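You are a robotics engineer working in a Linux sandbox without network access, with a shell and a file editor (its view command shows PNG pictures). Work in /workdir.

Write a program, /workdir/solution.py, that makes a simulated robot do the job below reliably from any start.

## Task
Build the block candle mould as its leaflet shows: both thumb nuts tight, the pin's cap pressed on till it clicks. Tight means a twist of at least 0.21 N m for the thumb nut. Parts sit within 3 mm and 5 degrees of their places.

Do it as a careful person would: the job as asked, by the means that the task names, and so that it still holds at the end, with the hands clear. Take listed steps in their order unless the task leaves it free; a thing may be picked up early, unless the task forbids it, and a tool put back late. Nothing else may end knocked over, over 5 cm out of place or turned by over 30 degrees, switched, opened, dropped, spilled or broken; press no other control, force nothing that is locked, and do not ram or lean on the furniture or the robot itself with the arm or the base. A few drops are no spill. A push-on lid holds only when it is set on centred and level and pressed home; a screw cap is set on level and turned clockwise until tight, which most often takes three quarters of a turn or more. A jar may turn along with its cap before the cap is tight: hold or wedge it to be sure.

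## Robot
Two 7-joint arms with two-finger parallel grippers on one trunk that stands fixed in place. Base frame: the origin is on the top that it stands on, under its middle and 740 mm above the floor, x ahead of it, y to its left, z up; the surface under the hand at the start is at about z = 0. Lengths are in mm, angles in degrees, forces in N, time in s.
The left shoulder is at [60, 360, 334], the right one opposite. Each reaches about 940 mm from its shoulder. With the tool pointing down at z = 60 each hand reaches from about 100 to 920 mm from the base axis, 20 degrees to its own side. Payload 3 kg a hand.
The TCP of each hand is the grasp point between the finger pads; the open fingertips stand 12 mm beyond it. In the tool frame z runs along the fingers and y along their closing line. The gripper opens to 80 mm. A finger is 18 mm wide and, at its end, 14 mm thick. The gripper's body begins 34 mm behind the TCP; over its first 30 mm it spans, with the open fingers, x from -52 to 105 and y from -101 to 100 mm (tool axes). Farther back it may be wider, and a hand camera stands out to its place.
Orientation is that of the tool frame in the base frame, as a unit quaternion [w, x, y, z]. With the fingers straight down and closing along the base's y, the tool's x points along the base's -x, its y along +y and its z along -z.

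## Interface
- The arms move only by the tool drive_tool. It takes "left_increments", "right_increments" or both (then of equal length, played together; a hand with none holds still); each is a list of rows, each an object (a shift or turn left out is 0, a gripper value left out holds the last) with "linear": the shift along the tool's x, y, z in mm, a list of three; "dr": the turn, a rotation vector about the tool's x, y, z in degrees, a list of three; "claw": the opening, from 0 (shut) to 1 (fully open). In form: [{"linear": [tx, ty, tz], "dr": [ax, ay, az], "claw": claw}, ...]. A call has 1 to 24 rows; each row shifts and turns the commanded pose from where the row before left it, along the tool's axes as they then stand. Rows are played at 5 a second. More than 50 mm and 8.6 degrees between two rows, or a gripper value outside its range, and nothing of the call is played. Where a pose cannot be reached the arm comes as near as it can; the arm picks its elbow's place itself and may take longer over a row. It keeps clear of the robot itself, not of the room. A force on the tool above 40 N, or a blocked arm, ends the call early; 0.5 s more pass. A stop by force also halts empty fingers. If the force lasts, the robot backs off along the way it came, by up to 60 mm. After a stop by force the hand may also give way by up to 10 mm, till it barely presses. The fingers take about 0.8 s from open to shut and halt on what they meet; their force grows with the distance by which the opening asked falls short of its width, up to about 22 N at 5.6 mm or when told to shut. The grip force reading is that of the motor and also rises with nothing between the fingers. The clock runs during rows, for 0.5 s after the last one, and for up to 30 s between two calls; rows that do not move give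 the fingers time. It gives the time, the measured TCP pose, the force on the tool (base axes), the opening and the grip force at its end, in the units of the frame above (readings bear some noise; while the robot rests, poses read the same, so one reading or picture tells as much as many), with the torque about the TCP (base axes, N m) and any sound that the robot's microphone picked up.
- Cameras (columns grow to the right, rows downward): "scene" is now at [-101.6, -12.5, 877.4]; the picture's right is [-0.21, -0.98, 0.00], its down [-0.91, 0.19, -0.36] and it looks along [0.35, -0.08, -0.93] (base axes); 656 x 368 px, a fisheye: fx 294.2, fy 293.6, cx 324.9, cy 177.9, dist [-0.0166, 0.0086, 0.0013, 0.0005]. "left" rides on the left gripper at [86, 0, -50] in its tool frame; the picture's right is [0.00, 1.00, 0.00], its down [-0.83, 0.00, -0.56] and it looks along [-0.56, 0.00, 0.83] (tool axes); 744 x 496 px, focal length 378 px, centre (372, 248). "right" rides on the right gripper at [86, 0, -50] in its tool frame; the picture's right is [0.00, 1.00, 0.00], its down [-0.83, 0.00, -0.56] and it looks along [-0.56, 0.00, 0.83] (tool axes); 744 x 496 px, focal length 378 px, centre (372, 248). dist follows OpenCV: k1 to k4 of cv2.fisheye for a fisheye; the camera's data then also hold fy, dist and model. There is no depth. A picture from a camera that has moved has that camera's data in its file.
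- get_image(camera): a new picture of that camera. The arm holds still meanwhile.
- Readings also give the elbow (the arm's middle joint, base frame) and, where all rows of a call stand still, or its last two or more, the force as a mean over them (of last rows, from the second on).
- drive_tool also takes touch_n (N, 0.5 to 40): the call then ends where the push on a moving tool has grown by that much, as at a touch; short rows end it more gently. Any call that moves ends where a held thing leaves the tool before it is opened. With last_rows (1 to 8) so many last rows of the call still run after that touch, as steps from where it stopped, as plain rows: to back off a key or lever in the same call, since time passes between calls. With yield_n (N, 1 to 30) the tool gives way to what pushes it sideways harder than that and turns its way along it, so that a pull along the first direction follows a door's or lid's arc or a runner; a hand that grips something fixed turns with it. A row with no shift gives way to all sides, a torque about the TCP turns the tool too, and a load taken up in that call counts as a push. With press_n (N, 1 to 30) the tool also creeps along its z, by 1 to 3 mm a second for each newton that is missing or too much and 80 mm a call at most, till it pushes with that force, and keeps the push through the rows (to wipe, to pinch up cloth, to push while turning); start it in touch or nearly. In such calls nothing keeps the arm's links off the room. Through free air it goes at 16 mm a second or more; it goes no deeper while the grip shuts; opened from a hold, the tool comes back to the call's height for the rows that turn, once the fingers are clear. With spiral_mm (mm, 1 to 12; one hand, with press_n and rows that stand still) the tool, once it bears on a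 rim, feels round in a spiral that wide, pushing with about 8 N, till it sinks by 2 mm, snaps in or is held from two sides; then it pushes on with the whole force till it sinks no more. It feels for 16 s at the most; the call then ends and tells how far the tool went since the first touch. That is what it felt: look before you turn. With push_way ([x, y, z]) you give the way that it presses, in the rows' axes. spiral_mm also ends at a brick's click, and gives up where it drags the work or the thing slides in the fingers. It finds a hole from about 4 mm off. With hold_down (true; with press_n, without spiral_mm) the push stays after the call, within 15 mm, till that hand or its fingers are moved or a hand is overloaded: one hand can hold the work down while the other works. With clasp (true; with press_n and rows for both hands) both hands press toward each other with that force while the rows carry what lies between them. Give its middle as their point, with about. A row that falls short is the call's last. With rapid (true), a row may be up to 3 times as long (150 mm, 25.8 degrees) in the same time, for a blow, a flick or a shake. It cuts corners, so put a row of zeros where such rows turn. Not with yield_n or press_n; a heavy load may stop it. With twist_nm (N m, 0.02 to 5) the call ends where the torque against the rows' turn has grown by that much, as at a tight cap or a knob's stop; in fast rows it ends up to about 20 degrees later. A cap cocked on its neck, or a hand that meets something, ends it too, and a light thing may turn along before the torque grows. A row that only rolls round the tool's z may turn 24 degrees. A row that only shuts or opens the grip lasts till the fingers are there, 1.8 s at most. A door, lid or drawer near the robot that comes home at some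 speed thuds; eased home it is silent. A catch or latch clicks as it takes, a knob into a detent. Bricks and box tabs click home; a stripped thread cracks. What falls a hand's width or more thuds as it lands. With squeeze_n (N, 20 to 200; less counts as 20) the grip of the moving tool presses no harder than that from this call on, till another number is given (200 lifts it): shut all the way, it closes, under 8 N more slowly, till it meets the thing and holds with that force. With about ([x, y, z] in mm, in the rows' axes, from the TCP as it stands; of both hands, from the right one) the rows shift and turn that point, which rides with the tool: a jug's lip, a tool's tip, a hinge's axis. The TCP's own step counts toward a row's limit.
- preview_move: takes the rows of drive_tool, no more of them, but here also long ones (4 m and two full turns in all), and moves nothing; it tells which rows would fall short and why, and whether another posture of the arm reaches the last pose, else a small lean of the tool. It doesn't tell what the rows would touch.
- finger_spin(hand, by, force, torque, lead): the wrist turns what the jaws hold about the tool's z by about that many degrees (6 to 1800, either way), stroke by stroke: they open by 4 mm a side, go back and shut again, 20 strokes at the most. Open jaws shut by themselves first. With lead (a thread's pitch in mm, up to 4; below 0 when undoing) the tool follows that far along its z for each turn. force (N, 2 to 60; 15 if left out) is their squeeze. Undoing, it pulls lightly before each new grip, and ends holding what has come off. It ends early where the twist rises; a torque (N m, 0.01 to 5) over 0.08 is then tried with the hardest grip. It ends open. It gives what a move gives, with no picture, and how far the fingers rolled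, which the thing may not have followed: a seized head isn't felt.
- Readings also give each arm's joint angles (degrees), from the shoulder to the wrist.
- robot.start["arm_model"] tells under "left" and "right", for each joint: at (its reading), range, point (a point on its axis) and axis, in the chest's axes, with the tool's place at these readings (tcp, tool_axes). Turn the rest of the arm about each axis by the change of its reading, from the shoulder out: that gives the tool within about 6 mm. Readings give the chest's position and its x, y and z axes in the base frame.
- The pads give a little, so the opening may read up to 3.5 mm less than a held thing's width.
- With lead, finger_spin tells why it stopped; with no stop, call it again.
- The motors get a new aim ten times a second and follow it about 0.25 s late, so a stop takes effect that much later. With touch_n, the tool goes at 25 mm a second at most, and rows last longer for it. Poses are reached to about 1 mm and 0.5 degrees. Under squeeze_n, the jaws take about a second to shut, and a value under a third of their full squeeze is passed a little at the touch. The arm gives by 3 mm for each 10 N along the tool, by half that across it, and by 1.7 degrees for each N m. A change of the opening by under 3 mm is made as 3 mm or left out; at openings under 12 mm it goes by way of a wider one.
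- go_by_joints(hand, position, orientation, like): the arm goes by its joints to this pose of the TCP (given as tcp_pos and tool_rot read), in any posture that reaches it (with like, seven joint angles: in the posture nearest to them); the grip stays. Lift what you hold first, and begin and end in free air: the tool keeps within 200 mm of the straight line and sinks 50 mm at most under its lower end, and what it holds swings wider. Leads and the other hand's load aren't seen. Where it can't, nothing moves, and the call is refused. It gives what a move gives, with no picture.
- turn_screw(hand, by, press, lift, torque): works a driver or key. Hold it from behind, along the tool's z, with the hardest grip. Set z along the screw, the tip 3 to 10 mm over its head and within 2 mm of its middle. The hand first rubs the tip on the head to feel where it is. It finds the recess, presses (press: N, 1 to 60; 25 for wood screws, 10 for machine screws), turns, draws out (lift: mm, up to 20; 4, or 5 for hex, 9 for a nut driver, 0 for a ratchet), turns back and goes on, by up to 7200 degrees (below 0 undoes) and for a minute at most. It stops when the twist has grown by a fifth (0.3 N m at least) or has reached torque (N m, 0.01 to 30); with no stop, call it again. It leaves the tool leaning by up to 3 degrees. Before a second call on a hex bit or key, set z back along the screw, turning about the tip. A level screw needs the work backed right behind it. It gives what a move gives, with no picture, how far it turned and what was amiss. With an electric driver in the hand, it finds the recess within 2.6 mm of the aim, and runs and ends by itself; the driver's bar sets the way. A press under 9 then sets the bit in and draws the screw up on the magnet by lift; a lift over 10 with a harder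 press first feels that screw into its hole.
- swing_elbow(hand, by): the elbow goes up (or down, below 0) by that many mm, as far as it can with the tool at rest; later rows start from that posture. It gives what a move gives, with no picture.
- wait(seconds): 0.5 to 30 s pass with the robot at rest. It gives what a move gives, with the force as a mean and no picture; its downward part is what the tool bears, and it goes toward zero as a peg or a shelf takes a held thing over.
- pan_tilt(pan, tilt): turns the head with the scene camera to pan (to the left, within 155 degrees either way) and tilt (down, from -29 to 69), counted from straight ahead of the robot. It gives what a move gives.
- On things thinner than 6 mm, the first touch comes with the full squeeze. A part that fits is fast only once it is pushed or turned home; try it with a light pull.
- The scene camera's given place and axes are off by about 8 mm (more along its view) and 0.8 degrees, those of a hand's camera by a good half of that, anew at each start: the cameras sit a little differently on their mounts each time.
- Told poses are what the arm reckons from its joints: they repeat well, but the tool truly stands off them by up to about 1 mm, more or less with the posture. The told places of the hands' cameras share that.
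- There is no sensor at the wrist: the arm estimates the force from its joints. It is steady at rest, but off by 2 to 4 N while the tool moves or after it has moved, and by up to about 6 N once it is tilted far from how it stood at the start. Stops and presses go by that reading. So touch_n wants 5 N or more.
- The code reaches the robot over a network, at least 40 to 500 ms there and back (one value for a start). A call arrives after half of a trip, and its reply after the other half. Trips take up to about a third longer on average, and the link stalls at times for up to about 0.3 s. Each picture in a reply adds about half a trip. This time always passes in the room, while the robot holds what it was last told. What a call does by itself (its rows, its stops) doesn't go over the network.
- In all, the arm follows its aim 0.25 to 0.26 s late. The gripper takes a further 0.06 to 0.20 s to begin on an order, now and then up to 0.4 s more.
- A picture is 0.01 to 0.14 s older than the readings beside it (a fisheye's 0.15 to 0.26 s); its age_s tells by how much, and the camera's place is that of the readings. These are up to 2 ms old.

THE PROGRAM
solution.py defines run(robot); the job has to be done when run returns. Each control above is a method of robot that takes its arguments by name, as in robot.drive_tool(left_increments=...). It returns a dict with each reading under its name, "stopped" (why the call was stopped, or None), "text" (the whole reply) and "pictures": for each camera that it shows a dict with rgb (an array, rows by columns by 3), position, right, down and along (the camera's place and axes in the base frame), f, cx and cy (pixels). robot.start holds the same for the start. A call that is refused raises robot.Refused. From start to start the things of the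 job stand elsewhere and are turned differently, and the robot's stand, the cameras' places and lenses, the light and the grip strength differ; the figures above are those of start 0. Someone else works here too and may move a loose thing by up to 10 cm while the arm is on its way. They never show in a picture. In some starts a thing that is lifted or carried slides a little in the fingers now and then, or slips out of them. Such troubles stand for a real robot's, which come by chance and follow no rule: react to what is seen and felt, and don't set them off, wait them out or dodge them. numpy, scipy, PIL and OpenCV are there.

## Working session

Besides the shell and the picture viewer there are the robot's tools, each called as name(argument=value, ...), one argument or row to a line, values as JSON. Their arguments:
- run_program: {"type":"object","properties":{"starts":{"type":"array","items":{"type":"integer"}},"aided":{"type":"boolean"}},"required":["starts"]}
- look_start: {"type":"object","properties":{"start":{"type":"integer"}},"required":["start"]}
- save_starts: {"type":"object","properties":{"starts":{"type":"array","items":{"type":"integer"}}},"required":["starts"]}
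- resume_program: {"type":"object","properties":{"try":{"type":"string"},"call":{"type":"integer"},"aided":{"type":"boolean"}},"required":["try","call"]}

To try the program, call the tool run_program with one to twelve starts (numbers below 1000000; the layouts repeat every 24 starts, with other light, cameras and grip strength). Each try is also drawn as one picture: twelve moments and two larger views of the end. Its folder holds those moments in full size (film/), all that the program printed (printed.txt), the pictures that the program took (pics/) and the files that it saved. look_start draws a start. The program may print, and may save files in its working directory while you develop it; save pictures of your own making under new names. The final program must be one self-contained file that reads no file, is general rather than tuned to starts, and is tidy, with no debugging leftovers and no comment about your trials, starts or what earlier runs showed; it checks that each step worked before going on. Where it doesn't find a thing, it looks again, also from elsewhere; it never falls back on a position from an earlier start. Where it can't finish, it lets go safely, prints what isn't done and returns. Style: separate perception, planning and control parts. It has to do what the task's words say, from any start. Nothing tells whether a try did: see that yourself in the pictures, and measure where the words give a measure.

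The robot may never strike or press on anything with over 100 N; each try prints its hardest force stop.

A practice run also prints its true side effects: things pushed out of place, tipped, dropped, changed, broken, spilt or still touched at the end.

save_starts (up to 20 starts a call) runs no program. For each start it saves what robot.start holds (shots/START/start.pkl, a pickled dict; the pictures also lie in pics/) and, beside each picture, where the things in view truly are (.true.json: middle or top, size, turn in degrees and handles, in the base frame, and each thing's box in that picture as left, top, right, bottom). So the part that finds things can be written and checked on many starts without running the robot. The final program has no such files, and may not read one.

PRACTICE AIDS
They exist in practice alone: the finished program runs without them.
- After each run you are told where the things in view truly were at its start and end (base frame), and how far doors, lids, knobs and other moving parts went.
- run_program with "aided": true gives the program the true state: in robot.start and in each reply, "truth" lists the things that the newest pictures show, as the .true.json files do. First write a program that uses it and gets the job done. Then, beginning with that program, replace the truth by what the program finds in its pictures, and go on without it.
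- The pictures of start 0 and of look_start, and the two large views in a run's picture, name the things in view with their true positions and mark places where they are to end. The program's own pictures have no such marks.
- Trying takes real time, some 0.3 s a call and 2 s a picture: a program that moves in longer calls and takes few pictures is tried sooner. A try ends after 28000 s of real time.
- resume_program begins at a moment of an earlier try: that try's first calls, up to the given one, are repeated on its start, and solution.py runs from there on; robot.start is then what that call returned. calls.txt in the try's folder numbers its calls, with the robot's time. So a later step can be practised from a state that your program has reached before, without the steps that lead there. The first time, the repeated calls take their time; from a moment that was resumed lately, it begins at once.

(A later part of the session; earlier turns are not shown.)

run_program(
  starts=[220,231,232,236,230,227,218,223,238,235,217,226],
  aided=true,
)

```text
start 220: the program ran to its end; ended at 2132 s after 1173 calls; force stops 9, the hardest at 46 N; side effects: none; picture: runs/048_start220/film.png
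truly, at the start (base frame, mm): mould base middle [322.0, -411.0, 69.0], turned -100.0 degrees; mould pad middle [451.0, -461.0, 7.0], turned 171.0 degrees; wick pin middle [365.0, -249.0, 64.0], turned 95.0 degrees; corner post middle [381.0, -146.0, 55.0], turned -85.0 degrees; corner post middle [385.0, -195.0, 55.0], turned -85.0 degrees; corner post middle [331.0, -150.0, 55.0], turned -85.0 degrees; corner post middle [335.0, -200.0, 55.0], turned -85.0 degrees; fluted mould wall middle [284.0, -179.0, 48.0], turned -85.0 degrees; fluted mould wall middle [246.0, -182.0, 48.0], turned -85.0 degrees; smooth mould wall middle [208.0, -185.0, 48.0], turned -85.0 degrees; smooth mould wall middle [170.0, -188.0, 48.0], turned -85.0 degrees; top frame middle [402.0, -636.0, 17.0], turned -84.0 degrees; centring bar middle [315.0, -646.0, 16.0], turned -84.0 degrees; white interlocking candle middle [405.0, -52.0, 17.0], turned -85.0 degrees; puzzle leaflet middle [604.0, 190.0, 133.0], turned -90.0 degrees; brown interlocking candle middle [405.0, 40.0, 17.0], turned -96.0 degrees
truly, at the end (base frame, mm): mould base middle [363.0, -425.0, 69.0], turned -100.0 degrees; mould pad middle [364.0, -425.0, 24.0], turned 170.0 degrees; wick pin middle [364.0, -426.0, 85.0], turned -131.0 degrees; corner post middle [405.0, -396.0, 57.0], turned 169.0 degrees; corner post middle [392.0, -467.0, 57.0], turned -10.0 degrees; corner post middle [334.0, -383.0, 57.0], turned -100.0 degrees; corner post middle [322.0, -454.0, 57.0], turned 170.0 degrees; fluted mould wall middle [370.0, -389.0, 64.0], turned 170.0 degrees; fluted mould wall middle [357.0, -461.0, 64.0], turned -9.0 degrees; smooth mould wall middle [399.0, -432.0, 64.0], turned -101.0 degrees; smooth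 mould wall middle [328.0, -420.0, 64.0], turned -100.0 degrees; top frame middle [363.0, -425.0, 112.0], turned -100.0 degrees; centring bar middle [363.0, -426.0, 121.0], turned 80.0 degrees; thumb nut middle [350.0, -502.0, 132.0], turned -81.0 degrees; thumb nut middle [377.0, -348.0, 132.0], turned -89.0 degrees; pin cap middle [364.0, -426.0, 144.0], turned -83.0 degrees
truly, parts that move: light switch rocker turns from -7 (shut) to 7 (open) degrees: 7 at the start, 7 to 7 on the way, 7 at the end
Trouble: the base did not slide all the way.
Trouble: the base did not slide all the way.
Trouble: the right hand was stopped: stopped in row 3 (right hand): the held thing left the tool; the commanded pose is now the measured one.
The pin is no longer in the fingers.
The pin is found 1 mm from where it was thought to be, tilted by 0 degrees.
Trouble: the right arm was stopped: stopped (right hand): the held thing left the tool; the commanded pose is now the measured one.
The fluted wall is no longer in the fingers.
The fluted wall is found 47 mm from where it was thought to be, tilted by 90 degrees.
The mould is built.

start 231: the program ran to its end; ended at 250 s after 106 calls; force stops 3, the hardest at 41 N; side effects: none; picture: runs/048_start231/film.png
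truly, at the start (base frame, mm): mould base middle [326.0, -393.0, 69.0], turned -131.0 degrees; wick pin middle [415.0, -224.0, 64.0], turned 90.0 degrees; corner post middle [441.0, -122.0, 55.0], turned -90.0 degrees; corner post middle [440.0, -172.0, 55.0], turned -90.0 degrees; corner post middle [391.0, -122.0, 55.0], turned -90.0 degrees; corner post middle [390.0, -172.0, 55.0], turned -90.0 degrees; fluted mould wall middle [340.0, -147.0, 48.0], turned -90.0 degrees; fluted mould wall middle [302.0, -147.0, 48.0], turned -90.0 degrees; smooth mould wall middle [264.0, -147.0, 48.0], turned -90.0 degrees; smooth mould wall middle [226.0, -147.0, 48.0], turned -90.0 degrees; top frame middle [434.0, -652.0, 17.0], turned -92.0 degrees; centring bar middle [346.0, -649.0, 16.0], turned -92.0 degrees; mould leaflet middle [615.0, -412.0, 133.0], turned -94.0 degrees; frame rest middle [408.0, -651.0, 6.0], turned -92.0 degrees; puzzle leaflet middle [604.0, 190.0, 133.0], turned -90.0 degrees; white interlocking candle middle [405.0, -52.0, 17.0], turned -85.0 degrees
truly, at the end (base frame, mm): mould base middle [369.0, -407.0, 69.0], turned -129.0 degrees; corner post middle [441.0, -122.0, 55.0], turned -90.0 degrees; corner post middle [440.0, -172.0, 55.0], turned -90.0 degrees; corner post middle [391.0, -122.0, 55.0], turned -90.0 degrees; corner post middle [390.0, -172.0, 55.0], turned -90.0 degrees; fluted mould wall middle [340.0, -147.0, 48.0], turned -90.0 degrees; fluted mould wall middle [302.0, -147.0, 48.0], turned -90.0 degrees; smooth mould wall middle [264.0, -147.0, 48.0], turned -90.0 degrees; smooth mould wall middle [226.0, -147.0, 48.0], turned -90.0 degrees; top frame middle [434.0, -652.0, 17.0], turned -92.0 degrees; centring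 bar middle [346.0, -649.0, 16.0], turned -92.0 degrees; thumb nut middle [201.0, -658.0, 7.0], turned 35.0 degrees; thumb nut middle [129.0, -709.0, 7.0], turned -15.0 degrees; pin cap middle [137.0, -631.0, 8.0], turned 70.0 degrees
truly, parts that move: light switch rocker turns from -7 (shut) to 7 (open) degrees: 7 at the start, 7 to 7 on the way, 7 at the end
Trouble: the base did not slide all the way.
Trouble: neither arm has a way to take the pad to its place.
Trouble: neither arm has a way to take the pad to its place.
Trouble: neither arm has a way to take the pad to its place.
Giving up: one step has failed too often.
Not done: the pad is not in its place, the pin is not in its place, the post is not in its place, the post is not in its place, the post is not in its place, the post is not in its place, the fluted wall is not in its place, the fluted wall is not in its place, the smooth wall is not in its place, the smooth wall is not in its place, the frame is not in its place, the bar is not in its place, the nut is not in its place, the nut is not in its place, the cap is not in its place.

start 232: the program ran to its end; ended at 1926 s after 936 calls; force stops 0; side effects: none; picture: runs/048_start232/film.png
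truly, at the start (base frame, mm): mould base middle [309.0, -168.0, 69.0], turned -83.0 degrees; corner post middle [368.0, 99.0, 55.0], turned -99.0 degrees; corner post middle [360.0, 50.0, 55.0], turned -99.0 degrees; corner post middle [319.0, 107.0, 55.0], turned -99.0 degrees; corner post middle [310.0, 58.0, 55.0], turned -99.0 degrees; fluted mould wall middle [265.0, 90.0, 48.0], turned -99.0 degrees; fluted mould wall middle [228.0, 97.0, 48.0], turned -99.0 degrees; smooth mould wall middle [190.0, 103.0, 48.0], turned -99.0 degrees; smooth mould wall middle [153.0, 109.0, 48.0], turned -99.0 degrees; top frame middle [424.0, -393.0, 17.0], turned -95.0 degrees; centring bar middle [337.0, -385.0, 16.0], turned -95.0 degrees; thumb nut middle [444.0, -137.0, 7.0], turned -71.0 degrees; thumb nut middle [137.0, -204.0, 7.0], turned -50.0 degrees; pin cap middle [422.0, -219.0, 8.0], turned -17.0 degrees; mould leaflet middle [627.0, -244.0, 133.0], turned -91.0 degrees; frame rest middle [398.0, -391.0, 6.0], turned -95.0 degrees
truly, at the end (base frame, mm): mould base middle [309.0, -168.0, 69.0], turned -83.0 degrees; corner post middle [269.0, -137.0, 57.0], turned 96.0 degrees; corner post middle [277.0, -208.0, 57.0], turned 97.0 degrees; smooth mould wall middle [344.0, -164.0, 64.0], turned -83.0 degrees; smooth mould wall middle [273.0, -172.0, 64.0], turned -83.0 degrees; top frame middle [309.0, -168.0, 112.0], turned 97.0 degrees; centring bar middle [308.0, -167.0, 121.0], turned 97.0 degrees; thumb nut middle [318.0, -245.0, 132.0], turned -121.0 degrees; thumb nut middle [300.0, -91.0, 132.0], turned 169.0 degrees
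truly, parts that move: light switch rocker turns from -7 (shut) to 7 (open) degrees: 7 at the start, 7 to 7 on the way, 7 at the end
Trouble: the left arm would fall short on its way down.
The mould is built.

start 236: the program ran to its end; ended at 1763 s after 974 calls; force stops 3, the hardest at 43 N; side effects: none; picture: runs/048_start236/film.png
truly, at the start (base frame, mm): mould base middle [308.0, -413.0, 69.0], turned -169.0 degrees; wick pin middle [340.0, -227.0, 64.0], turned 94.0 degrees; corner post middle [358.0, -123.0, 55.0], turned -86.0 degrees; corner post middle [362.0, -173.0, 55.0], turned -86.0 degrees; corner post middle [308.0, -127.0, 55.0], turned -86.0 degrees; corner post middle [312.0, -177.0, 55.0], turned -86.0 degrees; fluted mould wall middle [260.0, -155.0, 48.0], turned -86.0 degrees; fluted mould wall middle [222.0, -158.0, 48.0], turned -86.0 degrees; smooth mould wall middle [184.0, -161.0, 48.0], turned -86.0 degrees; smooth mould wall middle [146.0, -163.0, 48.0], turned -86.0 degrees; top frame middle [440.0, -628.0, 17.0], turned -88.0 degrees; centring bar middle [352.0, -631.0, 16.0], turned -88.0 degrees; thumb nut middle [472.0, -444.0, 7.0], turned -165.0 degrees; pin cap middle [253.0, -536.0, 8.0], turned 122.0 degrees; white interlocking candle middle [405.0, -52.0, 17.0], turned -85.0 degrees; brown interlocking candle middle [405.0, 40.0, 17.0], turned -96.0 degrees
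truly, at the end (base frame, mm): mould base middle [340.0, -437.0, 69.0], turned -164.0 degrees; mould pad middle [340.0, -438.0, 24.0], turned 16.0 degrees; wick pin middle [340.0, -438.0, 85.0], turned 62.0 degrees; corner post middle [315.0, -482.0, 57.0], turned -165.0 degrees; corner post middle [384.0, -462.0, 57.0], turned -164.0 degrees; corner post middle [296.0, -413.0, 57.0], turned 105.0 degrees; corner post middle [365.0, -393.0, 57.0], turned -74.0 degrees; fluted mould wall middle [374.0, -428.0, 64.0], turned -74.0 degrees; fluted mould wall middle [305.0, -448.0, 64.0], turned -74.0 degrees; smooth mould wall middle [349.0, -472.0, 64.0], turned -165.0 degrees; smooth mould wall middle [330.0, -403.0, 64.0], turned 16.0 degrees; top frame middle [340.0, -438.0, 112.0], turned 16.0 degrees; centring bar middle [341.0, -438.0, 121.0], turned 16.0 degrees; thumb nut middle [265.0, -458.0, 132.0], turned 12.0 degrees; thumb nut middle [415.0, -417.0, 132.0], turned -8.0 degrees; pin cap middle [340.0, -438.0, 144.0], turned -110.0 degrees
truly, parts that move: light switch rocker turns from -7 (shut) to 7 (open) degrees: 7 at the start, 7 to 7 on the way, 7 at the end
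Trouble: the base did not slide all the way.
The mould is built.

start 230: the program ran to its end; ended at 1922 s after 926 calls; force stops 0; side effects: none; picture: runs/048_start230/film.png
truly, at the start (base frame, mm): mould base middle [304.0, -81.0, 69.0], turned -91.0 degrees; mould pad middle [447.0, -27.0, 7.0], turned 42.0 degrees; corner post middle [461.0, 165.0, 55.0], turned -93.0 degrees; corner post middle [459.0, 115.0, 55.0], turned -93.0 degrees; corner post middle [411.0, 168.0, 55.0], turned -93.0 degrees; corner post middle [409.0, 118.0, 55.0], turned -93.0 degrees; fluted mould wall middle [360.0, 145.0, 48.0], turned -93.0 degrees; fluted mould wall middle [322.0, 147.0, 48.0], turned -93.0 degrees; smooth mould wall middle [284.0, 149.0, 48.0], turned -93.0 degrees; smooth mould wall middle [246.0, 151.0, 48.0], turned -93.0 degrees; top frame middle [454.0, -288.0, 17.0], turned -82.0 degrees; centring bar middle [366.0, -300.0, 16.0], turned -82.0 degrees; thumb nut middle [47.0, -212.0, 7.0], turned -95.0 degrees; thumb nut middle [266.0, -307.0, 7.0], turned 30.0 degrees; mould leaflet middle [640.0, -68.0, 133.0], turned -89.0 degrees; frame rest middle [428.0, -291.0, 6.0], turned -82.0 degrees
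truly, at the end (base frame, mm): mould base middle [310.0, -82.0, 69.0], turned -95.0 degrees; mould pad middle [310.0, -82.0, 24.0], turned 175.0 degrees; wick pin middle [311.0, -82.0, 85.0], turned 175.0 degrees; corner post middle [343.0, -121.0, 57.0], turned -96.0 degrees; corner post middle [278.0, -42.0, 57.0], turned 84.0 degrees; corner post middle [350.0, -49.0, 57.0], turned -5.0 degrees; corner post middle [271.0, -114.0, 57.0], turned 85.0 degrees; fluted mould wall middle [314.0, -45.0, 64.0], turned 175.0 degrees; smooth mould wall middle [274.0, -78.0, 64.0], turned -95.0 degrees; smooth mould wall middle [346.0, -85.0, 64.0], turned 85.0 degrees; top frame middle [311.0, -82.0, 112.0], turned -96.0 degrees; centring bar middle [311.0, -82.0, 121.0], turned -95.0 degrees; thumb nut middle [318.0, -4.0, 132.0], turned 83.0 degrees; thumb nut middle [303.0, -159.0, 132.0], turned -167.0 degrees; pin cap middle [311.0, -82.0, 144.0], turned 38.0 degrees
truly, parts that move: light switch rocker turns from -7 (shut) to 7 (open) degrees: 7 at the start, 7 to 7 on the way, 7 at the end
Trouble: the nut is not seen on its stud.
The nut is found 0 mm from where it was thought to be, tilted by 1 degrees.
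The mould is built.

start 227: the program ran to its end; ended at 1895 s after 884 calls; force stops 0; side effects: none; picture: runs/048_start227/film.png
truly, at the start (base frame, mm): mould base middle [319.0, -158.0, 69.0], turned -88.0 degrees; mould pad middle [144.0, -197.0, 7.0], turned -25.0 degrees; corner post middle [351.0, 101.0, 55.0], turned -97.0 degrees; corner post middle [345.0, 52.0, 55.0], turned -97.0 degrees; corner post middle [301.0, 107.0, 55.0], turned -97.0 degrees; corner post middle [295.0, 58.0, 55.0], turned -97.0 degrees; fluted mould wall middle [249.0, 88.0, 48.0], turned -97.0 degrees; fluted mould wall middle [211.0, 93.0, 48.0], turned -97.0 degrees; smooth mould wall middle [173.0, 97.0, 48.0], turned -97.0 degrees; smooth mould wall middle [135.0, 102.0, 48.0], turned -97.0 degrees; top frame middle [427.0, -366.0, 17.0], turned -92.0 degrees; centring bar middle [339.0, -362.0, 16.0], turned -92.0 degrees; thumb nut middle [207.0, -295.0, 7.0], turned 39.0 degrees; pin cap middle [445.0, -118.0, 8.0], turned 83.0 degrees; frame rest middle [401.0, -365.0, 6.0], turned -92.0 degrees; mould leaflet middle [600.0, -229.0, 133.0], turned -93.0 degrees
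truly, at the end (base frame, mm): mould base middle [317.0, -158.0, 69.0], turned -90.0 degrees; corner post middle [281.0, -195.0, 57.0], turned 0.0 degrees; corner post middle [281.0, -122.0, 57.0], turned -89.0 degrees; smooth mould wall middle [353.0, -158.0, 64.0], turned -90.0 degrees; smooth mould wall middle [281.0, -158.0, 64.0], turned -90.0 degrees; top frame middle [318.0, -158.0, 112.0], turned -90.0 degrees; centring bar middle [318.0, -157.0, 121.0], turned 90.0 degrees; thumb nut middle [317.0, -236.0, 132.0], turned -164.0 degrees; thumb nut middle [317.0, -80.0, 132.0], turned -58.0 degrees
truly, parts that move: light switch rocker turns from -7 (shut) to 7 (open) degrees: 7 at the start, 7 to 7 on the way, 7 at the end
The mould is built.

start 218: the program ran to its end; ended at 1743 s after 938 calls; force stops 0; side effects: none; picture: runs/048_start218/film.png
truly, at the start (base frame, mm): mould base middle [385.0, -112.0, 69.0], turned 91.0 degrees; mould pad middle [167.0, -217.0, 7.0], turned -82.0 degrees; corner post middle [456.0, 151.0, 55.0], turned -85.0 degrees; corner post middle [460.0, 102.0, 55.0], turned -85.0 degrees; corner post middle [406.0, 147.0, 55.0], turned -85.0 degrees; corner post middle [410.0, 98.0, 55.0], turned -85.0 degrees; fluted mould wall middle [359.0, 119.0, 48.0], turned -85.0 degrees; fluted mould wall middle [321.0, 116.0, 48.0], turned -85.0 degrees; smooth mould wall middle [283.0, 113.0, 48.0], turned -85.0 degrees; smooth mould wall middle [245.0, 110.0, 48.0], turned -85.0 degrees; top frame middle [393.0, -332.0, 17.0], turned -80.0 degrees; centring bar middle [306.0, -347.0, 16.0], turned -80.0 degrees; thumb nut middle [156.0, -146.0, 7.0], turned -146.0 degrees; thumb nut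 middle [284.0, -118.0, 7.0], turned -96.0 degrees; mould leaflet middle [628.0, -55.0, 133.0], turned -92.0 degrees; light switch rocker middle [785.0, -250.0, 453.0], turned to 7.0 degrees (shut -7.0, open 7.0)
truly, at the end (base frame, mm): mould base middle [383.0, -113.0, 69.0], turned 92.0 degrees; mould pad middle [384.0, -112.0, 24.0], turned -88.0 degrees; wick pin middle [384.0, -112.0, 85.0], turned -47.0 degrees; corner post middle [348.0, -150.0, 57.0], turned 93.0 degrees; corner post middle [346.0, -78.0, 57.0], turned -89.0 degrees; corner post middle [420.0, -148.0, 57.0], turned 2.0 degrees; corner post middle [419.0, -76.0, 57.0], turned 92.0 degrees; fluted mould wall middle [383.0, -77.0, 64.0], turned 1.0 degrees; smooth mould wall middle [348.0, -113.0, 64.0], turned 92.0 degrees; smooth mould wall middle [419.0, -111.0, 64.0], turned -89.0 degrees; top frame middle [384.0, -112.0, 112.0], turned -89.0 degrees; centring bar middle [384.0, -112.0, 121.0], turned 91.0 degrees; thumb nut middle [381.0, -35.0, 132.0], turned -141.0 degrees; thumb nut middle [386.0, -191.0, 132.0], turned 52.0 degrees; pin cap middle [384.0, -112.0, 144.0], turned 62.0 degrees
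truly, parts that move: light switch rocker turns from -7 (shut) to 7 (open) degrees: 7 at the start, 7 to 7 on the way, 7 at the end
Trouble: the right hand was stopped: stopped in row 5 (right hand): the held thing left the tool; the commanded pose is now the measured one.
The pin is no longer in the fingers.
The pin is found 1 mm from where it was thought to be, tilted by 0 degrees.
Trouble: a nut stands 2.4 mm over the bar and took its twist.
The mould is built.

start 223: the program ran to its end; ended at 2394 s after 1170 calls; force stops 1, the hardest at 40 N; side effects: none; picture: runs/048_start223/film.png
truly, at the start (base frame, mm): mould base middle [260.0, -130.0, 69.0], turned 27.0 degrees; mould pad middle [180.0, -280.0, 7.0], turned -99.0 degrees; corner post middle [319.0, 121.0, 55.0], turned -99.0 degrees; corner post middle [311.0, 72.0, 55.0], turned -99.0 degrees; corner post middle [270.0, 130.0, 55.0], turned -99.0 degrees; corner post middle [262.0, 80.0, 55.0], turned -99.0 degrees; fluted mould wall middle [217.0, 113.0, 48.0], turned -99.0 degrees; fluted mould wall middle [179.0, 119.0, 48.0], turned -99.0 degrees; smooth mould wall middle [142.0, 126.0, 48.0], turned -99.0 degrees; smooth mould wall middle [104.0, 132.0, 48.0], turned -99.0 degrees; top frame middle [371.0, -338.0, 17.0], turned -91.0 degrees; centring bar middle [283.0, -337.0, 16.0], turned -91.0 degrees; thumb nut middle [236.0, -364.0, 7.0], turned -170.0 degrees; pin cap middle [410.0, -28.0, 8.0], turned 84.0 degrees; mould leaflet middle [584.0, -124.0, 133.0], turned -87.0 degrees; light switch rocker middle [735.0, -250.0, 453.0], turned to 7.0 degrees (shut -7.0, open 7.0)
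truly, at the end (base frame, mm): mould base middle [260.0, -130.0, 69.0], turned 26.0 degrees; mould pad middle [260.0, -130.0, 24.0], turned 26.0 degrees; wick pin middle [260.0, -130.0, 85.0], turned -116.0 degrees; corner post middle [211.0, -114.0, 57.0], turned -64.0 degrees; corner post middle [243.0, -178.0, 57.0], turned -153.0 degrees; corner post middle [276.0, -82.0, 57.0], turned -64.0 degrees; corner post middle [308.0, -146.0, 57.0], turned -153.0 degrees; fluted mould wall middle [227.0, -146.0, 64.0], turned -64.0 degrees; smooth mould wall middle [276.0, -162.0, 64.0], turned 26.0 degrees; smooth mould wall middle [243.0, -98.0, 64.0], turned 26.0 degrees; top frame middle [260.0, -131.0, 112.0], turned 26.0 degrees; centring bar middle [261.0, -130.0, 121.0], turned -154.0 degrees; thumb nut middle [161.0, -347.0, 7.0], turned -170.0 degrees; thumb nut middle [190.0, -165.0, 132.0], turned -118.0 degrees
truly, parts that move: light switch rocker turns from -7 (shut) to 7 (open) degrees: 7 at the start, 7 to 7 on the way, 7 at the end
Trouble: the right hand was stopped: stopped in row 18 (right hand): the held thing left the tool; the commanded pose is now the measured one.
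The pad is no longer in the fingers.
The pad is found 44 mm from where it was thought to be, tilted by 179 degrees.
The pad is found 5 mm from where it was thought to be, tilted by 89 degrees.
The pad is found 4 mm from where it was thought to be, tilted by 179 degrees.
The pad is found 1 mm from where it was thought to be, tilted by 90 degrees.
The pad is found 7 mm from where it was thought to be, tilted by 0 degrees.
Trouble: the right hand was stopped: stopped in row 4 (right hand): the held thing left the tool; the commanded pose is now the measured one.
The post is no longer in the fingers.
The post is found 2 mm from where it was thought to be, tilted by 0 degrees.
Trouble: the nut is not seen where it should be.
The nut is found 76 mm from where it was thought to be, tilted by 12 degrees.
Trouble: the right arm was stopped: stopped (right hand): the held thing left the tool; the commanded pose is now the measured one.
The nut is no longer in the fingers.
The nut is found 123 mm from where it was thought to be, tilted by 177 degrees.
The nut is found 35 mm from where it was thought to be, tilted by 179 degrees.
The nut is found 4 mm from where it was thought to be, tilted by 90 degrees.
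Trouble: neither arm has a way to take the nut to its place.
Trouble: neither arm has a way to take the nut to its place.
Trouble: neither arm has a way to take the nut to its place.
Not done: the nut is not in its place.

start 238: the program ran to its end; ended at 1659 s after 916 calls; force stops 0; side effects: none; picture: runs/048_start238/film.png
truly, at the start (base frame, mm): mould base middle [178.0, -53.0, 69.0], turned 126.0 degrees; mould pad middle [369.0, 9.0, 7.0], turned 93.0 degrees; corner post middle [448.0, 230.0, 55.0], turned -91.0 degrees; corner post middle [447.0, 180.0, 55.0], turned -91.0 degrees; corner post middle [398.0, 231.0, 55.0], turned -91.0 degrees; corner post middle [397.0, 181.0, 55.0], turned -91.0 degrees; fluted mould wall middle [348.0, 207.0, 48.0], turned -91.0 degrees; fluted mould wall middle [310.0, 208.0, 48.0], turned -91.0 degrees; smooth mould wall middle [272.0, 208.0, 48.0], turned -91.0 degrees; smooth mould wall middle [234.0, 209.0, 48.0], turned -91.0 degrees; top frame middle [421.0, -280.0, 17.0], turned -90.0 degrees; centring bar middle [333.0, -280.0, 16.0], turned -90.0 degrees; thumb nut middle [216.0, -362.0, 7.0], turned 165.0 degrees; thumb nut middle [235.0, -201.0, 7.0], turned 177.0 degrees; light switch rocker middle [785.0, -200.0, 453.0], turned to 7.0 degrees (shut -7.0, open 7.0); mould leaflet middle [602.0, 7.0, 133.0], turned -86.0 degrees
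truly, at the end (base frame, mm): mould base middle [178.0, -53.0, 69.0], turned 126.0 degrees; corner post middle [128.0, -46.0, 57.0], turned 36.0 degrees; fluted mould wall middle [199.0, -82.0, 64.0], turned 36.0 degrees; smooth mould wall middle [207.0, -32.0, 64.0], turned 126.0 degrees; top frame middle [178.0, -53.0, 112.0], turned -54.0 degrees; centring bar middle [178.0, -54.0, 121.0], turned -54.0 degrees; thumb nut middle [132.0, 10.0, 132.0], turned 62.0 degrees; thumb nut middle [224.0, -116.0, 132.0], turned -80.0 degrees
truly, parts that move: light switch rocker turns from -7 (shut) to 7 (open) degrees: 7 at the start, 7 to 7 on the way, 7 at the end
Trouble: the cap is not seen where it should be.
The cap is found 63 mm from where it was thought to be, tilted by 0 degrees.
The mould is built.

start 235: the program ran to its end; ended at 1831 s after 924 calls; force stops 0; side effects: none; picture: runs/048_start235/film.png
truly, at the start (base frame, mm): mould base middle [349.0, -123.0, 69.0], turned -29.0 degrees; mould pad middle [164.0, -139.0, 7.0], turned -25.0 degrees; corner post middle [330.0, 150.0, 55.0], turned -91.0 degrees; corner post middle [330.0, 100.0, 55.0], turned -91.0 degrees; corner post middle [280.0, 151.0, 55.0], turned -91.0 degrees; corner post middle [280.0, 101.0, 55.0], turned -91.0 degrees; fluted mould wall middle [230.0, 127.0, 48.0], turned -91.0 degrees; fluted mould wall middle [192.0, 127.0, 48.0], turned -91.0 degrees; smooth mould wall middle [154.0, 128.0, 48.0], turned -91.0 degrees; smooth mould wall middle [116.0, 128.0, 48.0], turned -91.0 degrees; top frame middle [402.0, -344.0, 17.0], turned -86.0 degrees; centring bar middle [315.0, -350.0, 16.0], turned -86.0 degrees; thumb nut middle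 [260.0, -415.0, 7.0], turned -135.0 degrees; thumb nut middle [185.0, -240.0, 7.0], turned 87.0 degrees; light switch rocker middle [785.0, -250.0, 453.0], turned to 7.0 degrees (shut -7.0, open 7.0); mould leaflet middle [618.0, -142.0, 133.0], turned -95.0 degrees
truly, at the end (base frame, mm): mould base middle [350.0, -123.0, 69.0], turned -28.0 degrees; mould pad middle [350.0, -123.0, 24.0], turned -118.0 degrees; wick pin middle [350.0, -123.0, 85.0], turned 129.0 degrees; corner post middle [399.0, -109.0, 57.0], turned 63.0 degrees; corner post middle [301.0, -138.0, 57.0], turned -29.0 degrees; corner post middle [335.0, -75.0, 57.0], turned -28.0 degrees; corner post middle [364.0, -172.0, 57.0], turned 152.0 degrees; fluted mould wall middle [318.0, -106.0, 64.0], turned 62.0 degrees; fluted mould wall middle [382.0, -141.0, 64.0], turned -118.0 degrees; smooth mould wall middle [333.0, -155.0, 64.0], turned 151.0 degrees; top frame middle [351.0, -123.0, 112.0], turned 152.0 degrees; centring bar middle [349.0, -123.0, 121.0], turned -28.0 degrees; thumb nut middle [418.0, -160.0, 132.0], turned -104.0 degrees; thumb nut middle [146.0, -310.0, 7.0], turned 85.0 degrees; pin cap middle [350.0, -123.0, 144.0], turned 23.0 degrees
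truly, parts that move: light switch rocker turns from -7 (shut) to 7 (open) degrees: 7 at the start, 7 to 7 on the way, 7 at the end
Trouble: the right hand was stopped: stopped in row 6 (right hand): the held thing left the tool; the commanded pose is now the measured one.
The post is no longer in the fingers.
The post is found 1 mm from where it was thought to be, tilted by 0 degrees.
Trouble: the right hand was stopped: stopped in row 6 (right hand): the held thing left the tool; the commanded pose is now the measured one.
The post is no longer in the fingers.
The post is found 0 mm from where it was thought to be, tilted by 0 degrees.
Trouble: the right hand was stopped: stopped in row 6 (right hand): the held thing left the tool; the commanded pose is now the measured one.
The fluted wall is no longer in the fingers.
The fluted wall is found 5 mm from where it was thought to be, tilted by 6 degrees.
Trouble: the nut is not seen where it should be.
The nut is found 82 mm from where it was thought to be, tilted by 0 degrees.
Trouble: there is no free way for the right arm.
Trouble: the right hand was stopped: stopped in row 4 (right hand): the held thing left the tool; the commanded pose is now the measured one.
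The nut is no longer in the fingers.
The nut is found 17 mm from where it was thought to be, tilted by 0 degrees.
Trouble: neither arm has a way to take the nut to its place.
Trouble: neither arm has a way to take the nut to its place.
Trouble: neither arm has a way to take the nut to its place.
Not done: the nut is not in its place.

start 217: the program ran to its end; ended at 3115 s after 1483 calls; force stops 0; side effects: none; picture: runs/048_start217/film.png
truly, at the start (base frame, mm): mould base middle [382.0, -413.0, 69.0], turned -43.0 degrees; wick pin middle [378.0, -266.0, 64.0], turned 88.0 degrees; corner post middle [407.0, -165.0, 55.0], turned -92.0 degrees; corner post middle [405.0, -215.0, 55.0], turned -92.0 degrees; corner post middle [357.0, -163.0, 55.0], turned -92.0 degrees; corner post middle [355.0, -213.0, 55.0], turned -92.0 degrees; fluted mould wall middle [306.0, -186.0, 48.0], turned -92.0 degrees; fluted mould wall middle [268.0, -184.0, 48.0], turned -92.0 degrees; smooth mould wall middle [230.0, -183.0, 48.0], turned -92.0 degrees; smooth mould wall middle [192.0, -181.0, 48.0], turned -92.0 degrees; top frame middle [410.0, -628.0, 17.0], turned -88.0 degrees; centring bar middle [322.0, -631.0, 16.0], turned -88.0 degrees; frame rest middle [384.0, -629.0, 6.0], turned -88.0 degrees; mould leaflet middle [630.0, -443.0, 133.0], turned -87.0 degrees; white interlocking candle middle [405.0, -52.0, 17.0], turned -85.0 degrees; puzzle leaflet middle [604.0, 190.0, 133.0], turned -90.0 degrees
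truly, at the end (base frame, mm): mould base middle [386.0, -414.0, 69.0], turned -45.0 degrees; mould pad middle [386.0, -414.0, 24.0], turned 44.0 degrees; wick pin middle [386.0, -414.0, 85.0], turned -1.0 degrees; corner post middle [437.0, -415.0, 57.0], turned -45.0 degrees; corner post middle [386.0, -363.0, 57.0], turned -45.0 degrees; corner post middle [386.0, -465.0, 57.0], turned -135.0 degrees; corner post middle [335.0, -414.0, 57.0], turned 135.0 degrees; fluted mould wall middle [360.0, -389.0, 64.0], turned -135.0 degrees; fluted mould wall middle [411.0, -440.0, 64.0], turned -135.0 degrees; smooth mould wall middle [411.0, -389.0, 64.0], turned -45.0 degrees; smooth mould wall middle [361.0, -440.0, 64.0], turned -45.0 degrees; top frame middle [387.0, -415.0, 112.0], turned 135.0 degrees; centring bar middle [386.0, -414.0, 121.0], turned -45.0 degrees; thumb nut middle [441.0, -470.0, 132.0], turned 56.0 degrees; thumb nut middle [331.0, -359.0, 132.0], turned -112.0 degrees; pin cap middle [386.0, -414.0, 144.0], turned 18.0 degrees
truly, parts that move: light switch rocker turns from -7 (shut) to 7 (open) degrees: 7 at the start, 7 to 7 on the way, 7 at the end
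Trouble: the post is held up at the mouth of its place.
Trouble: the right hand was stopped: stopped in row 6 (right hand): the held thing left the tool; the commanded pose is now the measured one.
The smooth wall is no longer in the fingers.
The smooth wall is found 4 mm from where it was thought to be, tilted by 6 degrees.
Trouble: the frame is not seen where it should be.
The frame is found 1 mm from where it was thought to be, tilted by 0 degrees.
Trouble: the frame is not seen where it should be.
The frame is found 1 mm from where it was thought to be, tilted by 0 degrees.
Trouble: a nut stands 2.6 mm over the bar and took its twist.
Trouble: the nut is not seen on its stud.
The nut is found 2 mm from where it was thought to be, tilted by 4 degrees.
Trouble: a nut stands 2.3 mm over the bar and took its twist.
Trouble: a nut stands 3.0 mm over the bar and took its twist.
Trouble: a nut stands 3.2 mm over the bar and took its twist.
Trouble: a nut stands 2.3 mm over the bar and took its twist.
The mould is built.

start 226: the program ran to its end; ended at 2099 s after 959 calls; force stops 0; side effects: none; picture: runs/048_start226/film.png
truly, at the start (base frame, mm): mould base middle [364.0, -397.0, 69.0], turned -143.0 degrees; mould pad middle [178.0, -341.0, 7.0], turned -86.0 degrees; wick pin middle [430.0, -246.0, 64.0], turned 91.0 degrees; corner post middle [453.0, -144.0, 55.0], turned -89.0 degrees; corner post middle [454.0, -194.0, 55.0], turned -89.0 degrees; corner post middle [403.0, -145.0, 55.0], turned -89.0 degrees; corner post middle [404.0, -194.0, 55.0], turned -89.0 degrees; fluted mould wall middle [354.0, -170.0, 48.0], turned -89.0 degrees; fluted mould wall middle [316.0, -171.0, 48.0], turned -89.0 degrees; smooth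 mould wall middle [278.0, -171.0, 48.0], turned -89.0 degrees; smooth mould wall middle [240.0, -172.0, 48.0], turned -89.0 degrees; top frame middle [301.0, -641.0, 17.0], turned -90.0 degrees; thumb nut middle [450.0, -581.0, 7.0], turned -155.0 degrees; frame rest middle [275.0, -641.0, 6.0], turned -90.0 degrees; mould leaflet middle [636.0, -467.0, 133.0], turned -89.0 degrees; white interlocking candle middle [405.0, -52.0, 17.0], turned -85.0 degrees
truly, at the end (base frame, mm): mould base middle [365.0, -398.0, 69.0], turned -144.0 degrees; mould pad middle [365.0, -398.0, 24.0], turned -144.0 degrees; wick pin middle [366.0, -398.0, 85.0], turned -144.0 degrees; corner post middle [357.0, -448.0, 57.0], turned 126.0 degrees; corner post middle [415.0, -406.0, 57.0], turned 126.0 degrees; corner post middle [372.0, -348.0, 57.0], turned 36.0 degrees; corner post middle [315.0, -390.0, 57.0], turned 126.0 degrees; fluted mould wall middle [394.0, -377.0, 64.0], turned -54.0 degrees; fluted mould wall middle [336.0, -419.0, 64.0], turned -54.0 degrees; smooth mould wall middle [386.0, -427.0, 64.0], turned -144.0 degrees; smooth mould wall middle [344.0, -369.0, 64.0], turned -144.0 degrees; top frame middle [365.0, -398.0, 112.0], turned 36.0 degrees; centring bar middle [365.0, -398.0, 121.0], turned -144.0 degrees; thumb nut middle [302.0, -444.0, 132.0], turned 177.0 degrees; thumb nut middle [427.0, -352.0, 132.0], turned -48.0 degrees; pin cap middle [366.0, -398.0, 144.0], turned -54.0 degrees
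truly, parts that move: light switch rocker turns from -7 (shut) to 7 (open) degrees: 7 at the start, 7 to 7 on the way, 7 at the end
Trouble: the right hand was stopped: stopped in row 4 (right hand): the held thing left the tool; the commanded pose is now the measured one.
The post is no longer in the fingers.
The post is found 1 mm from where it was thought to be, tilted by 0 degrees.
Trouble: the pin is not seen standing.
The pin is found 0 mm from where it was thought to be, tilted by 0 degrees.
The mould is built.
```

```bash
cd /workdir; for s in 231 223 235; do bash dev/sum.sh 048_start$s; done; grep -v '   track' runs/048_start231/log.txt | sed -n '/ACCESS/,$p' | cut -c1-230 | head -60
```

```text
== 048_start231
A:r28 {Trouble: the base did not slide all the way.} A:r28 MOVED base[-1.0 4.6 0.1 -0.0 0.0 1.0] {Trouble: neither arm has a way to take the pad to its place.} {Trouble: neither arm has a way to take the pad to its place.} {Trouble: neither arm has a way to take the pad to its place.} {Giving up: one step has failed too often.} {Not done: the pad is not in its place, the pin is not in its place, the post is not in its place, the post } {cpu 104 wall 493 clock 249}
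== 048_start223
pad:r15(16)>None {Trouble: the right hand was stopped: stopped in row 18 (right hand): the held thing left the tool; the comm} {The pad is no longer in the fingers.} <SEEK pad [441. -159.3 13.7 166.1 69. 0.8] 0.97 None [0.97, 0.97, 0.97, 0.97]> {The pad is found 44 mm from where it was thought to be, tilted by 179 degrees.} pad:r134(3)>None SLID[-0.6 0.4 -0.1 -0.3 4.0 -0.1] pad:r138(3)>None <SEEK pad [498.9 -417.7 22.7 84.5 34.8 35.8] 0.96 None [0.44, 0.93, 0.95, 0.96]> {The pad is found 5 mm from where it was thought to be, tilted by 89 degrees.} pad:r65(4)>None <SEEK pad [363.9 -202.1 13.3 -166.9 -66.7 -0.8] 0.95 None [0.94, 0.95, 0.95, 0.95]> {The pad is found 4 mm from where it was thought to be, tilted by 179 degrees.} pad:r156(1)>None <SEEK pad [499. -427. 22.1 -0.6 126.3 127.2] 0.9 None [0.9, 0.9, 0.9, 0.9]> {The pad is found 1 mm from where it was thought to be, tilted by 90 degrees.} pad:r90(8)>None <SEEK pad [499.1 -426.8 -0.7 -0. 0. -91.3] 0.93 None [0.93]> {The pad is found 7 mm from where it was thought to be, tilted by 0 degrees.} pad:r(8)>None pad:r30(3) pin:r(2) post:l(2) post:r(1) {Trouble: the right hand was stopped: stopped in row 4 (right hand): the held thing left the tool; the comma} {The post is no longer in the fingers.} <SEEK post [318.9 122.5 4.5 0.2 0.2 -100.3] 0.69 rack [0.48, 0.64, 0.69, 0.69]> {The post is found 2 mm from where it was thought to be, tilted by 0 degrees.} post:r(1) post:r(1) post:l(2) flut:rd17(1) flut:r12d17(3) smoo:rd17(4) MOVED smooth wall[1.3 -0.9 -5.2 -0.1 -0.8 -0.5] MOVED smooth wall[-1.0 -0.9 -2.4 -0.3 0.7 0.8] smoo:rd17(2) SLID[-0.7 0.2 6.2 0.0 0.9 -0.1] smoo:rd17(2) fram:r(1) dn10.8 bar:l12(4) MOVED base[-3.2 0.5 0.2 -0.0 -0.0 -0.2] dn2.7 nut:l(4) {Trouble: the nut is not seen where it should be.} <SEEK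 nut [159.6 -348.6 0.5 7.1 14.4 145.8] 0.89 None [0.85, 0.87, 0.89, 0.89]> {The nut is found 76 mm from where it was thought to be, tilted by 12 degrees.} nut:r12(12)>None {Trouble: the right arm was stopped: stopped (right hand): the held thing left the tool; the commanded pose } {The nut is no longer in the fingers.} <SEEK nut [578.7 -440.7 13.4 -25.5 -178. -4.3] 0.79 None [0.71, 0.76, 0.76, 0.79]> {The nut is found 123 mm from where it was thought to be, tilted by 177 degrees.} A:r134 <SEEK nut [584. -443.4 13.6 -25.3 -177.3 1.3] 0.78 None [0.76, 0.76, 0.77, 0.78]> {The nut is found 35 mm from where it was thought to be, tilted by 179 degrees.} nut:r156(8)>None <SEEK nut [401.6 71.1 12.3 90.4 0.6 -1.9] 0.87 None [0.85, 0.87, 0.87, 0.87]> {The nut is found 4 mm from where it was thought to be, tilted by 90 degrees.} nut:r78(1) A:l0 {Trouble: neither arm has a way to take the nut to its place.} {Trouble: neither arm has a way to take the nut to its place.} {Trouble: neither arm has a way to take the nut to its place.} cap:r(2) {Not done: the nut is not in its place.} {cpu 1541 wall 3973 clock 2394}
== 048_start235
pad:r30(6) pin:r(0) post:r(0) post:r(1) {Trouble: the right hand was stopped: stopped in row 6 (right hand): the held thing left the tool; the comma} {The post is no longer in the fingers.} <SEEK post [329.7 100.2 5.2 0. 0.1 -91.3] 0.99 rack [0.32, 0.93, 0.98, 0.99]> {The post is found 1 mm from where it was thought to be, tilted by 0 degrees.} post:r(1) post:r(1) {Trouble: the right hand was stopped: stopped in row 6 (right hand): the held thing left the tool; the comma} {The post is no longer in the fingers.} <SEEK post [330.1 100.7 5.1 0.1 0. -91.6] 0.97 rack [0.23, 0.92, 0.97, 0.97]> {The post is found 0 mm from where it was thought to be, tilted by 0 degrees.}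 post:r(1) post:r(1) flut:rd17(1) {Trouble: the right hand was stopped: stopped in row 6 (right hand): the held thing left the tool; the comma} {The fluted wall is no longer in the fingers.} <SEEK fluted wall [191.9 127.8 4.8 -5. 5.1 -90.7] 0.85 rack [0.16, 0.85, 0.85]> {The fluted wall is found 5 mm from where it was thought to be, tilted by 6 degrees.} flut:rd17(1) MOVED fluted wall[1.8 0.5 2.0 -0.5 -1.0 0.5] sits[1.6 0.3 2.0 -0.5 -1.0 0.1] flut:rd17(1) smoo:rd22(2) MOVED smooth wall[0.6 -2.4 -3.7 -1.3 -0.5 0.1] smoo:rd22(2) fram:r(1) dn11.6 bar:r(3) nut:l(4) {Trouble: the nut is not seen where it should be.} <SEEK nut [145.5 -311.2 -0.8 2.5 6.3 179.6] 0.98 None [0.95, 0.96, 0.97, 0.98]> {The nut is found 82 mm from where it was thought to be, tilted by 0 degrees.} nut:r12(4) {Trouble: there is no free way for the right arm.} nut:r12(4) {Trouble: the right hand was stopped: stopped in row 4 (right hand): the held thing left the tool; the comma} {The nut is no longer in the fingers.} <SEEK nut [274. -417.1 0.2 0.2 -4.8 -163.7] 0.96 None [0.96, 0.96, 0.96, 0.96]> {The nut is found 17 mm from where it was thought to be, tilted by 0 degrees.} nut:r12(4) A:r0 {Trouble: neither arm has a way to take the nut to its place.} {Trouble: neither arm has a way to take the nut to its place.} {Trouble: neither arm has a way to take the nut to its place.} cap:l(3) {Not done: the nut is not in its place.} {cpu 369 wall 2249 clock 1831}
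ACCESS right 28 0.1
32 62s drive r 2  p [ 310.7 -404.8  330.7] z [0.3 0.4] F [-0.2  0.1  0.5] M [-0.06 -0.02  0.06] w 58.0   
33 68s go_by r 0  p [ 354.1 -418.5  329.9] z [-0.36  0.31] F [0.2 0.  2.5] M [-0.13  0.01  0.  ] w 58.0 [ -16  -27   -3  144   10   89 -159]  
34 69s drive r 1  p [ 354.  -418.4  330. ] z [-0.36  0.31] F [0.3 0.3 2.5] M [-0.15  0.01  0.01] w 58.0   
35 preview_move every row is in reach
36 image right
37 74s drive r 21  p [ 355.9 -419.1   99.7] z [-0.35  0.3 ] F [ 1.3 -0.5  1.6] M [-0.2   0.05  0.15] w 58.0 [ -14    2   -2  156   15   49 -168]  
38 image right
39 76s drive r 5  p [ 354.7 -419.    59.1] z [-0.35  0.31] F [-0.7  0.   1. ] M [-0.13  0.04  0.06] w 58.0   
40 image right
41 80s drive r 9 {'touch_n': 9} p [ 354.  -418.5   30. ] z [-0.36  0.32] F [ 1.7 -1.2  1.4] M [-0.15  0.1   0.13] w 58.0 [ -14   15   -1  154   21   38 -173]  
42 81s drive r 2  p [ 354.4 -418.1   30. ] z [-0.35  0.31] F [ 1.8 -1.4  1.5] M [-0.37  0.34  0.08] w 53.3   
  gripped 53.3 [ 42. -14.   0.]
43 82s drive r 3  p [ 354.5 -418.3   30. ] z [-0.36  0.32] F [-9.8  2.3  6.4] M [-0.02  0.   -0.05] w 53.3   
44 84s drive r 3  p [ 357.1 -419.8   29.7] z [-0.37  0.32] F [-16.7   0.6   4. ] M [ 0.23 -0.12  0.26] w 53.3   
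45 85s drive r 3  p [ 360.7 -420.9   29.9] z [-0.37  0.32] F [-19.    3.4   6.8] M [ 0.13 -0.09  0.31] w 53.3   
46 86s drive r 3  p [ 365.6 -422.4   30.6] z [-0.37  0.32] F [-18.3   2.7   2. ] M [-0.02 -0.3   0.32] w 53.3   
47 87s drive r 3  p [ 371.1 -424.1   31.2] z [-0.37  0.32] F [-17.5   3.6   1.9] M [-0.12 -0.03  0.37] w 53.3   
48 88s drive r 3  p [ 375.3 -425.5   31.8] z [-0.37  0.32] F [-21.    2.9   6.1] M [ 0.   -0.01  0.38] w 53.3   
49 90s drive r 3  p [ 379.7 -426.8   32.3] z [-0.37  0.32] F [-23.6   4.1  13.4] M [0.05 0.04 0.21] w 53.3   
50 91s drive r 3  p [ 382.9 -427.8   32.7] z [-0.38  0.32] F [-30.1   6.4  19.7] M [0.06 0.05 0.27] w 53.3   
51 92s drive r 3  p [ 384.8 -428.3   32.8] z [-0.38  0.32] F [-0.1  0.2  1.6] M [-0.51  0.12  0.02] w 52.9  stopped in row 3 (right hand): the force on the tool passed its limit at 40 N (the readings are from after the stop); the 
52 93s drive r 3  p [ 384.9 -428.3   32.8] z [-0.38  0.33] F [-10.3   3.1   9.4] M [-0.42  0.18 -0.07] w 52.9   
53 95s drive r 3  p [ 385.1 -428.4   32.8] z [-0.39  0.33] F [-23.3   7.1  17.1] M [ 0.07 -0.11 -0.1 ] w 52.9   
54 96s drive r 3  p [ 387.5 -430.    33.2] z [-0.4   0.33] F [-1.6 -0.3  2.4] M [-0.33 -0.17 -0.08] w 52.9  stopped in row 3 (right hand): the force on the tool passed its limit at 41 N (the readings are from after the stop); the 
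55 98s drive r 3  p [ 387.6 -430.1   33.2] z [-0.4   0.34] F [-15.2   0.6  10.3] M [-0.14 -0.18 -0.1 ] w 52.9   
56 99s drive r 3  p [ 388.5 -430.    32.9] z [-0.41  0.34] F [-26.9   1.7  18.9] M [-0.03  0.    0.03] w 53.3   
57 100s drive r 3  p [ 390.9 -430.8   33.4] z [-0.42  0.34] F [ 4.3 -0.2  0.4] M [-0.56  0.14 -0.09] w 52.9  stopped in row 3 (right hand): the force on the tool passed its limit at 41 N (the readings are from after the stop); the
58 101s drive r 3  p [ 391.  -430.9   33.4] z [-0.42  0.34] F [-6.7  1.8  6.8] M [-0.33  0.03 -0.14] w 52.9   
59 102s drive r 1  p [ 390.9 -430.8   33.4] z [-0.41  0.34] F [ 4.2 -1.3 -0.9] M [-0.43  0.11 -0.12] w 52.9   
60 104s drive r 2  p [ 390.9 -430.8   33.3] z [-0.41  0.34] F [-0.4  0.5  0.9] M [-0.22 -0.01 -0.2 ] w 57.6   
61 106s drive r 6  p [ 389.1 -430.    59.3] z [-0.41  0.34] F [ 0.1 -0.7  0. ] M [-0.13  0.04 -0.36] w 57.6   
62 108s drive r 6  p [ 353.6 -418.4   98.9] z [-0.36  0.31] F [ 1.4 -0.6  0.8] M [-0.23  0.14 -0.05] w 57.6   
63 image right
64 111s drive r 13  p [ 353.7 -418.3  330.2] z [-0.35  0.31] F [ 0.3 -0.2  1.1] M [-0.04 -0.02 -0.21] w 57.6 [ -15  -27   -3  144    9   89 -158]  
65 image right
## Trouble: the base did not slide all the way.
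66 116s go_by r 0  p [ 390.5 -429.   508.9] z [-0.56 -0.  ] F [ 2.3 -1.1  0. ] M [ 0.03 -0.01 -0.2 ] w 57.6 [ -7 -16  -1 108  -6 122 -10]  
67 117s drive r 1  p [ 390.5 -429.   508.7] z [-0.56 -0.  ] F [ 2.5 -1.1 -0.2] M [ 0.04  0.01 -0.21] w 57.6   
68 image right
69 119s go_by r 0  p [390.4 -58.5 508.7] z [-0.55 -0.  ] F [0.8 0.2 1.8] M [-0.08 -0.06 -0.05] w 57.6 [ 10  -2  22  94  20 116  36]  
70 120s drive r 1  p [390.4 -58.6 508.6] z [-0.56 -0.  ] F [0.6 0.6 1.8] M [-0.16 -0.06 -0.06] w 57.6   
71 image right
ACCESS right 28 0.1
72 123s drive r 2  p [390.4 -58.6 508.6] z [-0.56 -0.  ] F [0.5 0.4 2.1] M [-0.14 -0.08 -0.07] w 57.6   
73 129s go_by r 0  p [ 385.9 -429.   329.6] z [-0.36  0.3 ] F [-0.5  0.   1.6] M [-0.08  0.06  0.11] w 57.6 [ -14  -21   -4  139    9   88 -159]  
74 130s drive r 1  p [ 386.  -429.   329.7] z [-0.36  0.31] F [-0.4 -0.1  1.7] M [-0.07  0.06  0.1 ] w 57.6   
75 preview_move every row is in reach
76 image right
  MOVED base [-1.02  4.58  0.09 -0.01  0.02  0.98]
77 135s drive r 21  p [ 387.3 -428.6  100.3] z [-0.36  0.31] F [ 1.1 -0.8  1.6] M [-0.14 -0.05 -0.02] w 57.6 [ -11    6   -5  150   15   51 -168]  
78 image right
79 137s drive r 5  p [ 387.6 -428.3   59.7] z [-0.36  0.3 ] F [2.1 0.2 1.8] M [-0.1   0.08  0.03] w 57.6   
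80 image right
81 141s drive r 9 {'touch_n': 9} p [ 388.6 -428.8   30.2] z [-0.36  0.3 ] F [-0.1 -0.3  2.5] M [-0.22  0.03  0.01] w 57.6 [ -12   18   -3  148   19   41 -172]  
82 142s drive r 2  p [ 388.6 -428.8   30.2] z [-0.36  0.3 ] F [-0.4 -0.1  2.6] M [ 0.18 -0.33 -0.01] w 53.3   
  gripped 53.3 [10.36 -3.09  0.  ]
83 144s drive r 3  p [ 388.7 -428.9   30.2] z [-0.36  0.31] F [-12.8   3.7   8.6] M [-0.19  0.03  0.01] w 53.3   
84 145s drive r 3  p [ 390.7 -429.4   29.7] z [-0.37  0.31] F [-18.7   1.7   7.2] M [-0.47  0.21  0.05] w 53.3   
85 146s drive r 3  p [ 395.1 -431.1   30.3] z [-0.37  0.3 ] F [-20.3   2.6   6.5] M [-0.11  0.22  0.28] w 53.3   
```

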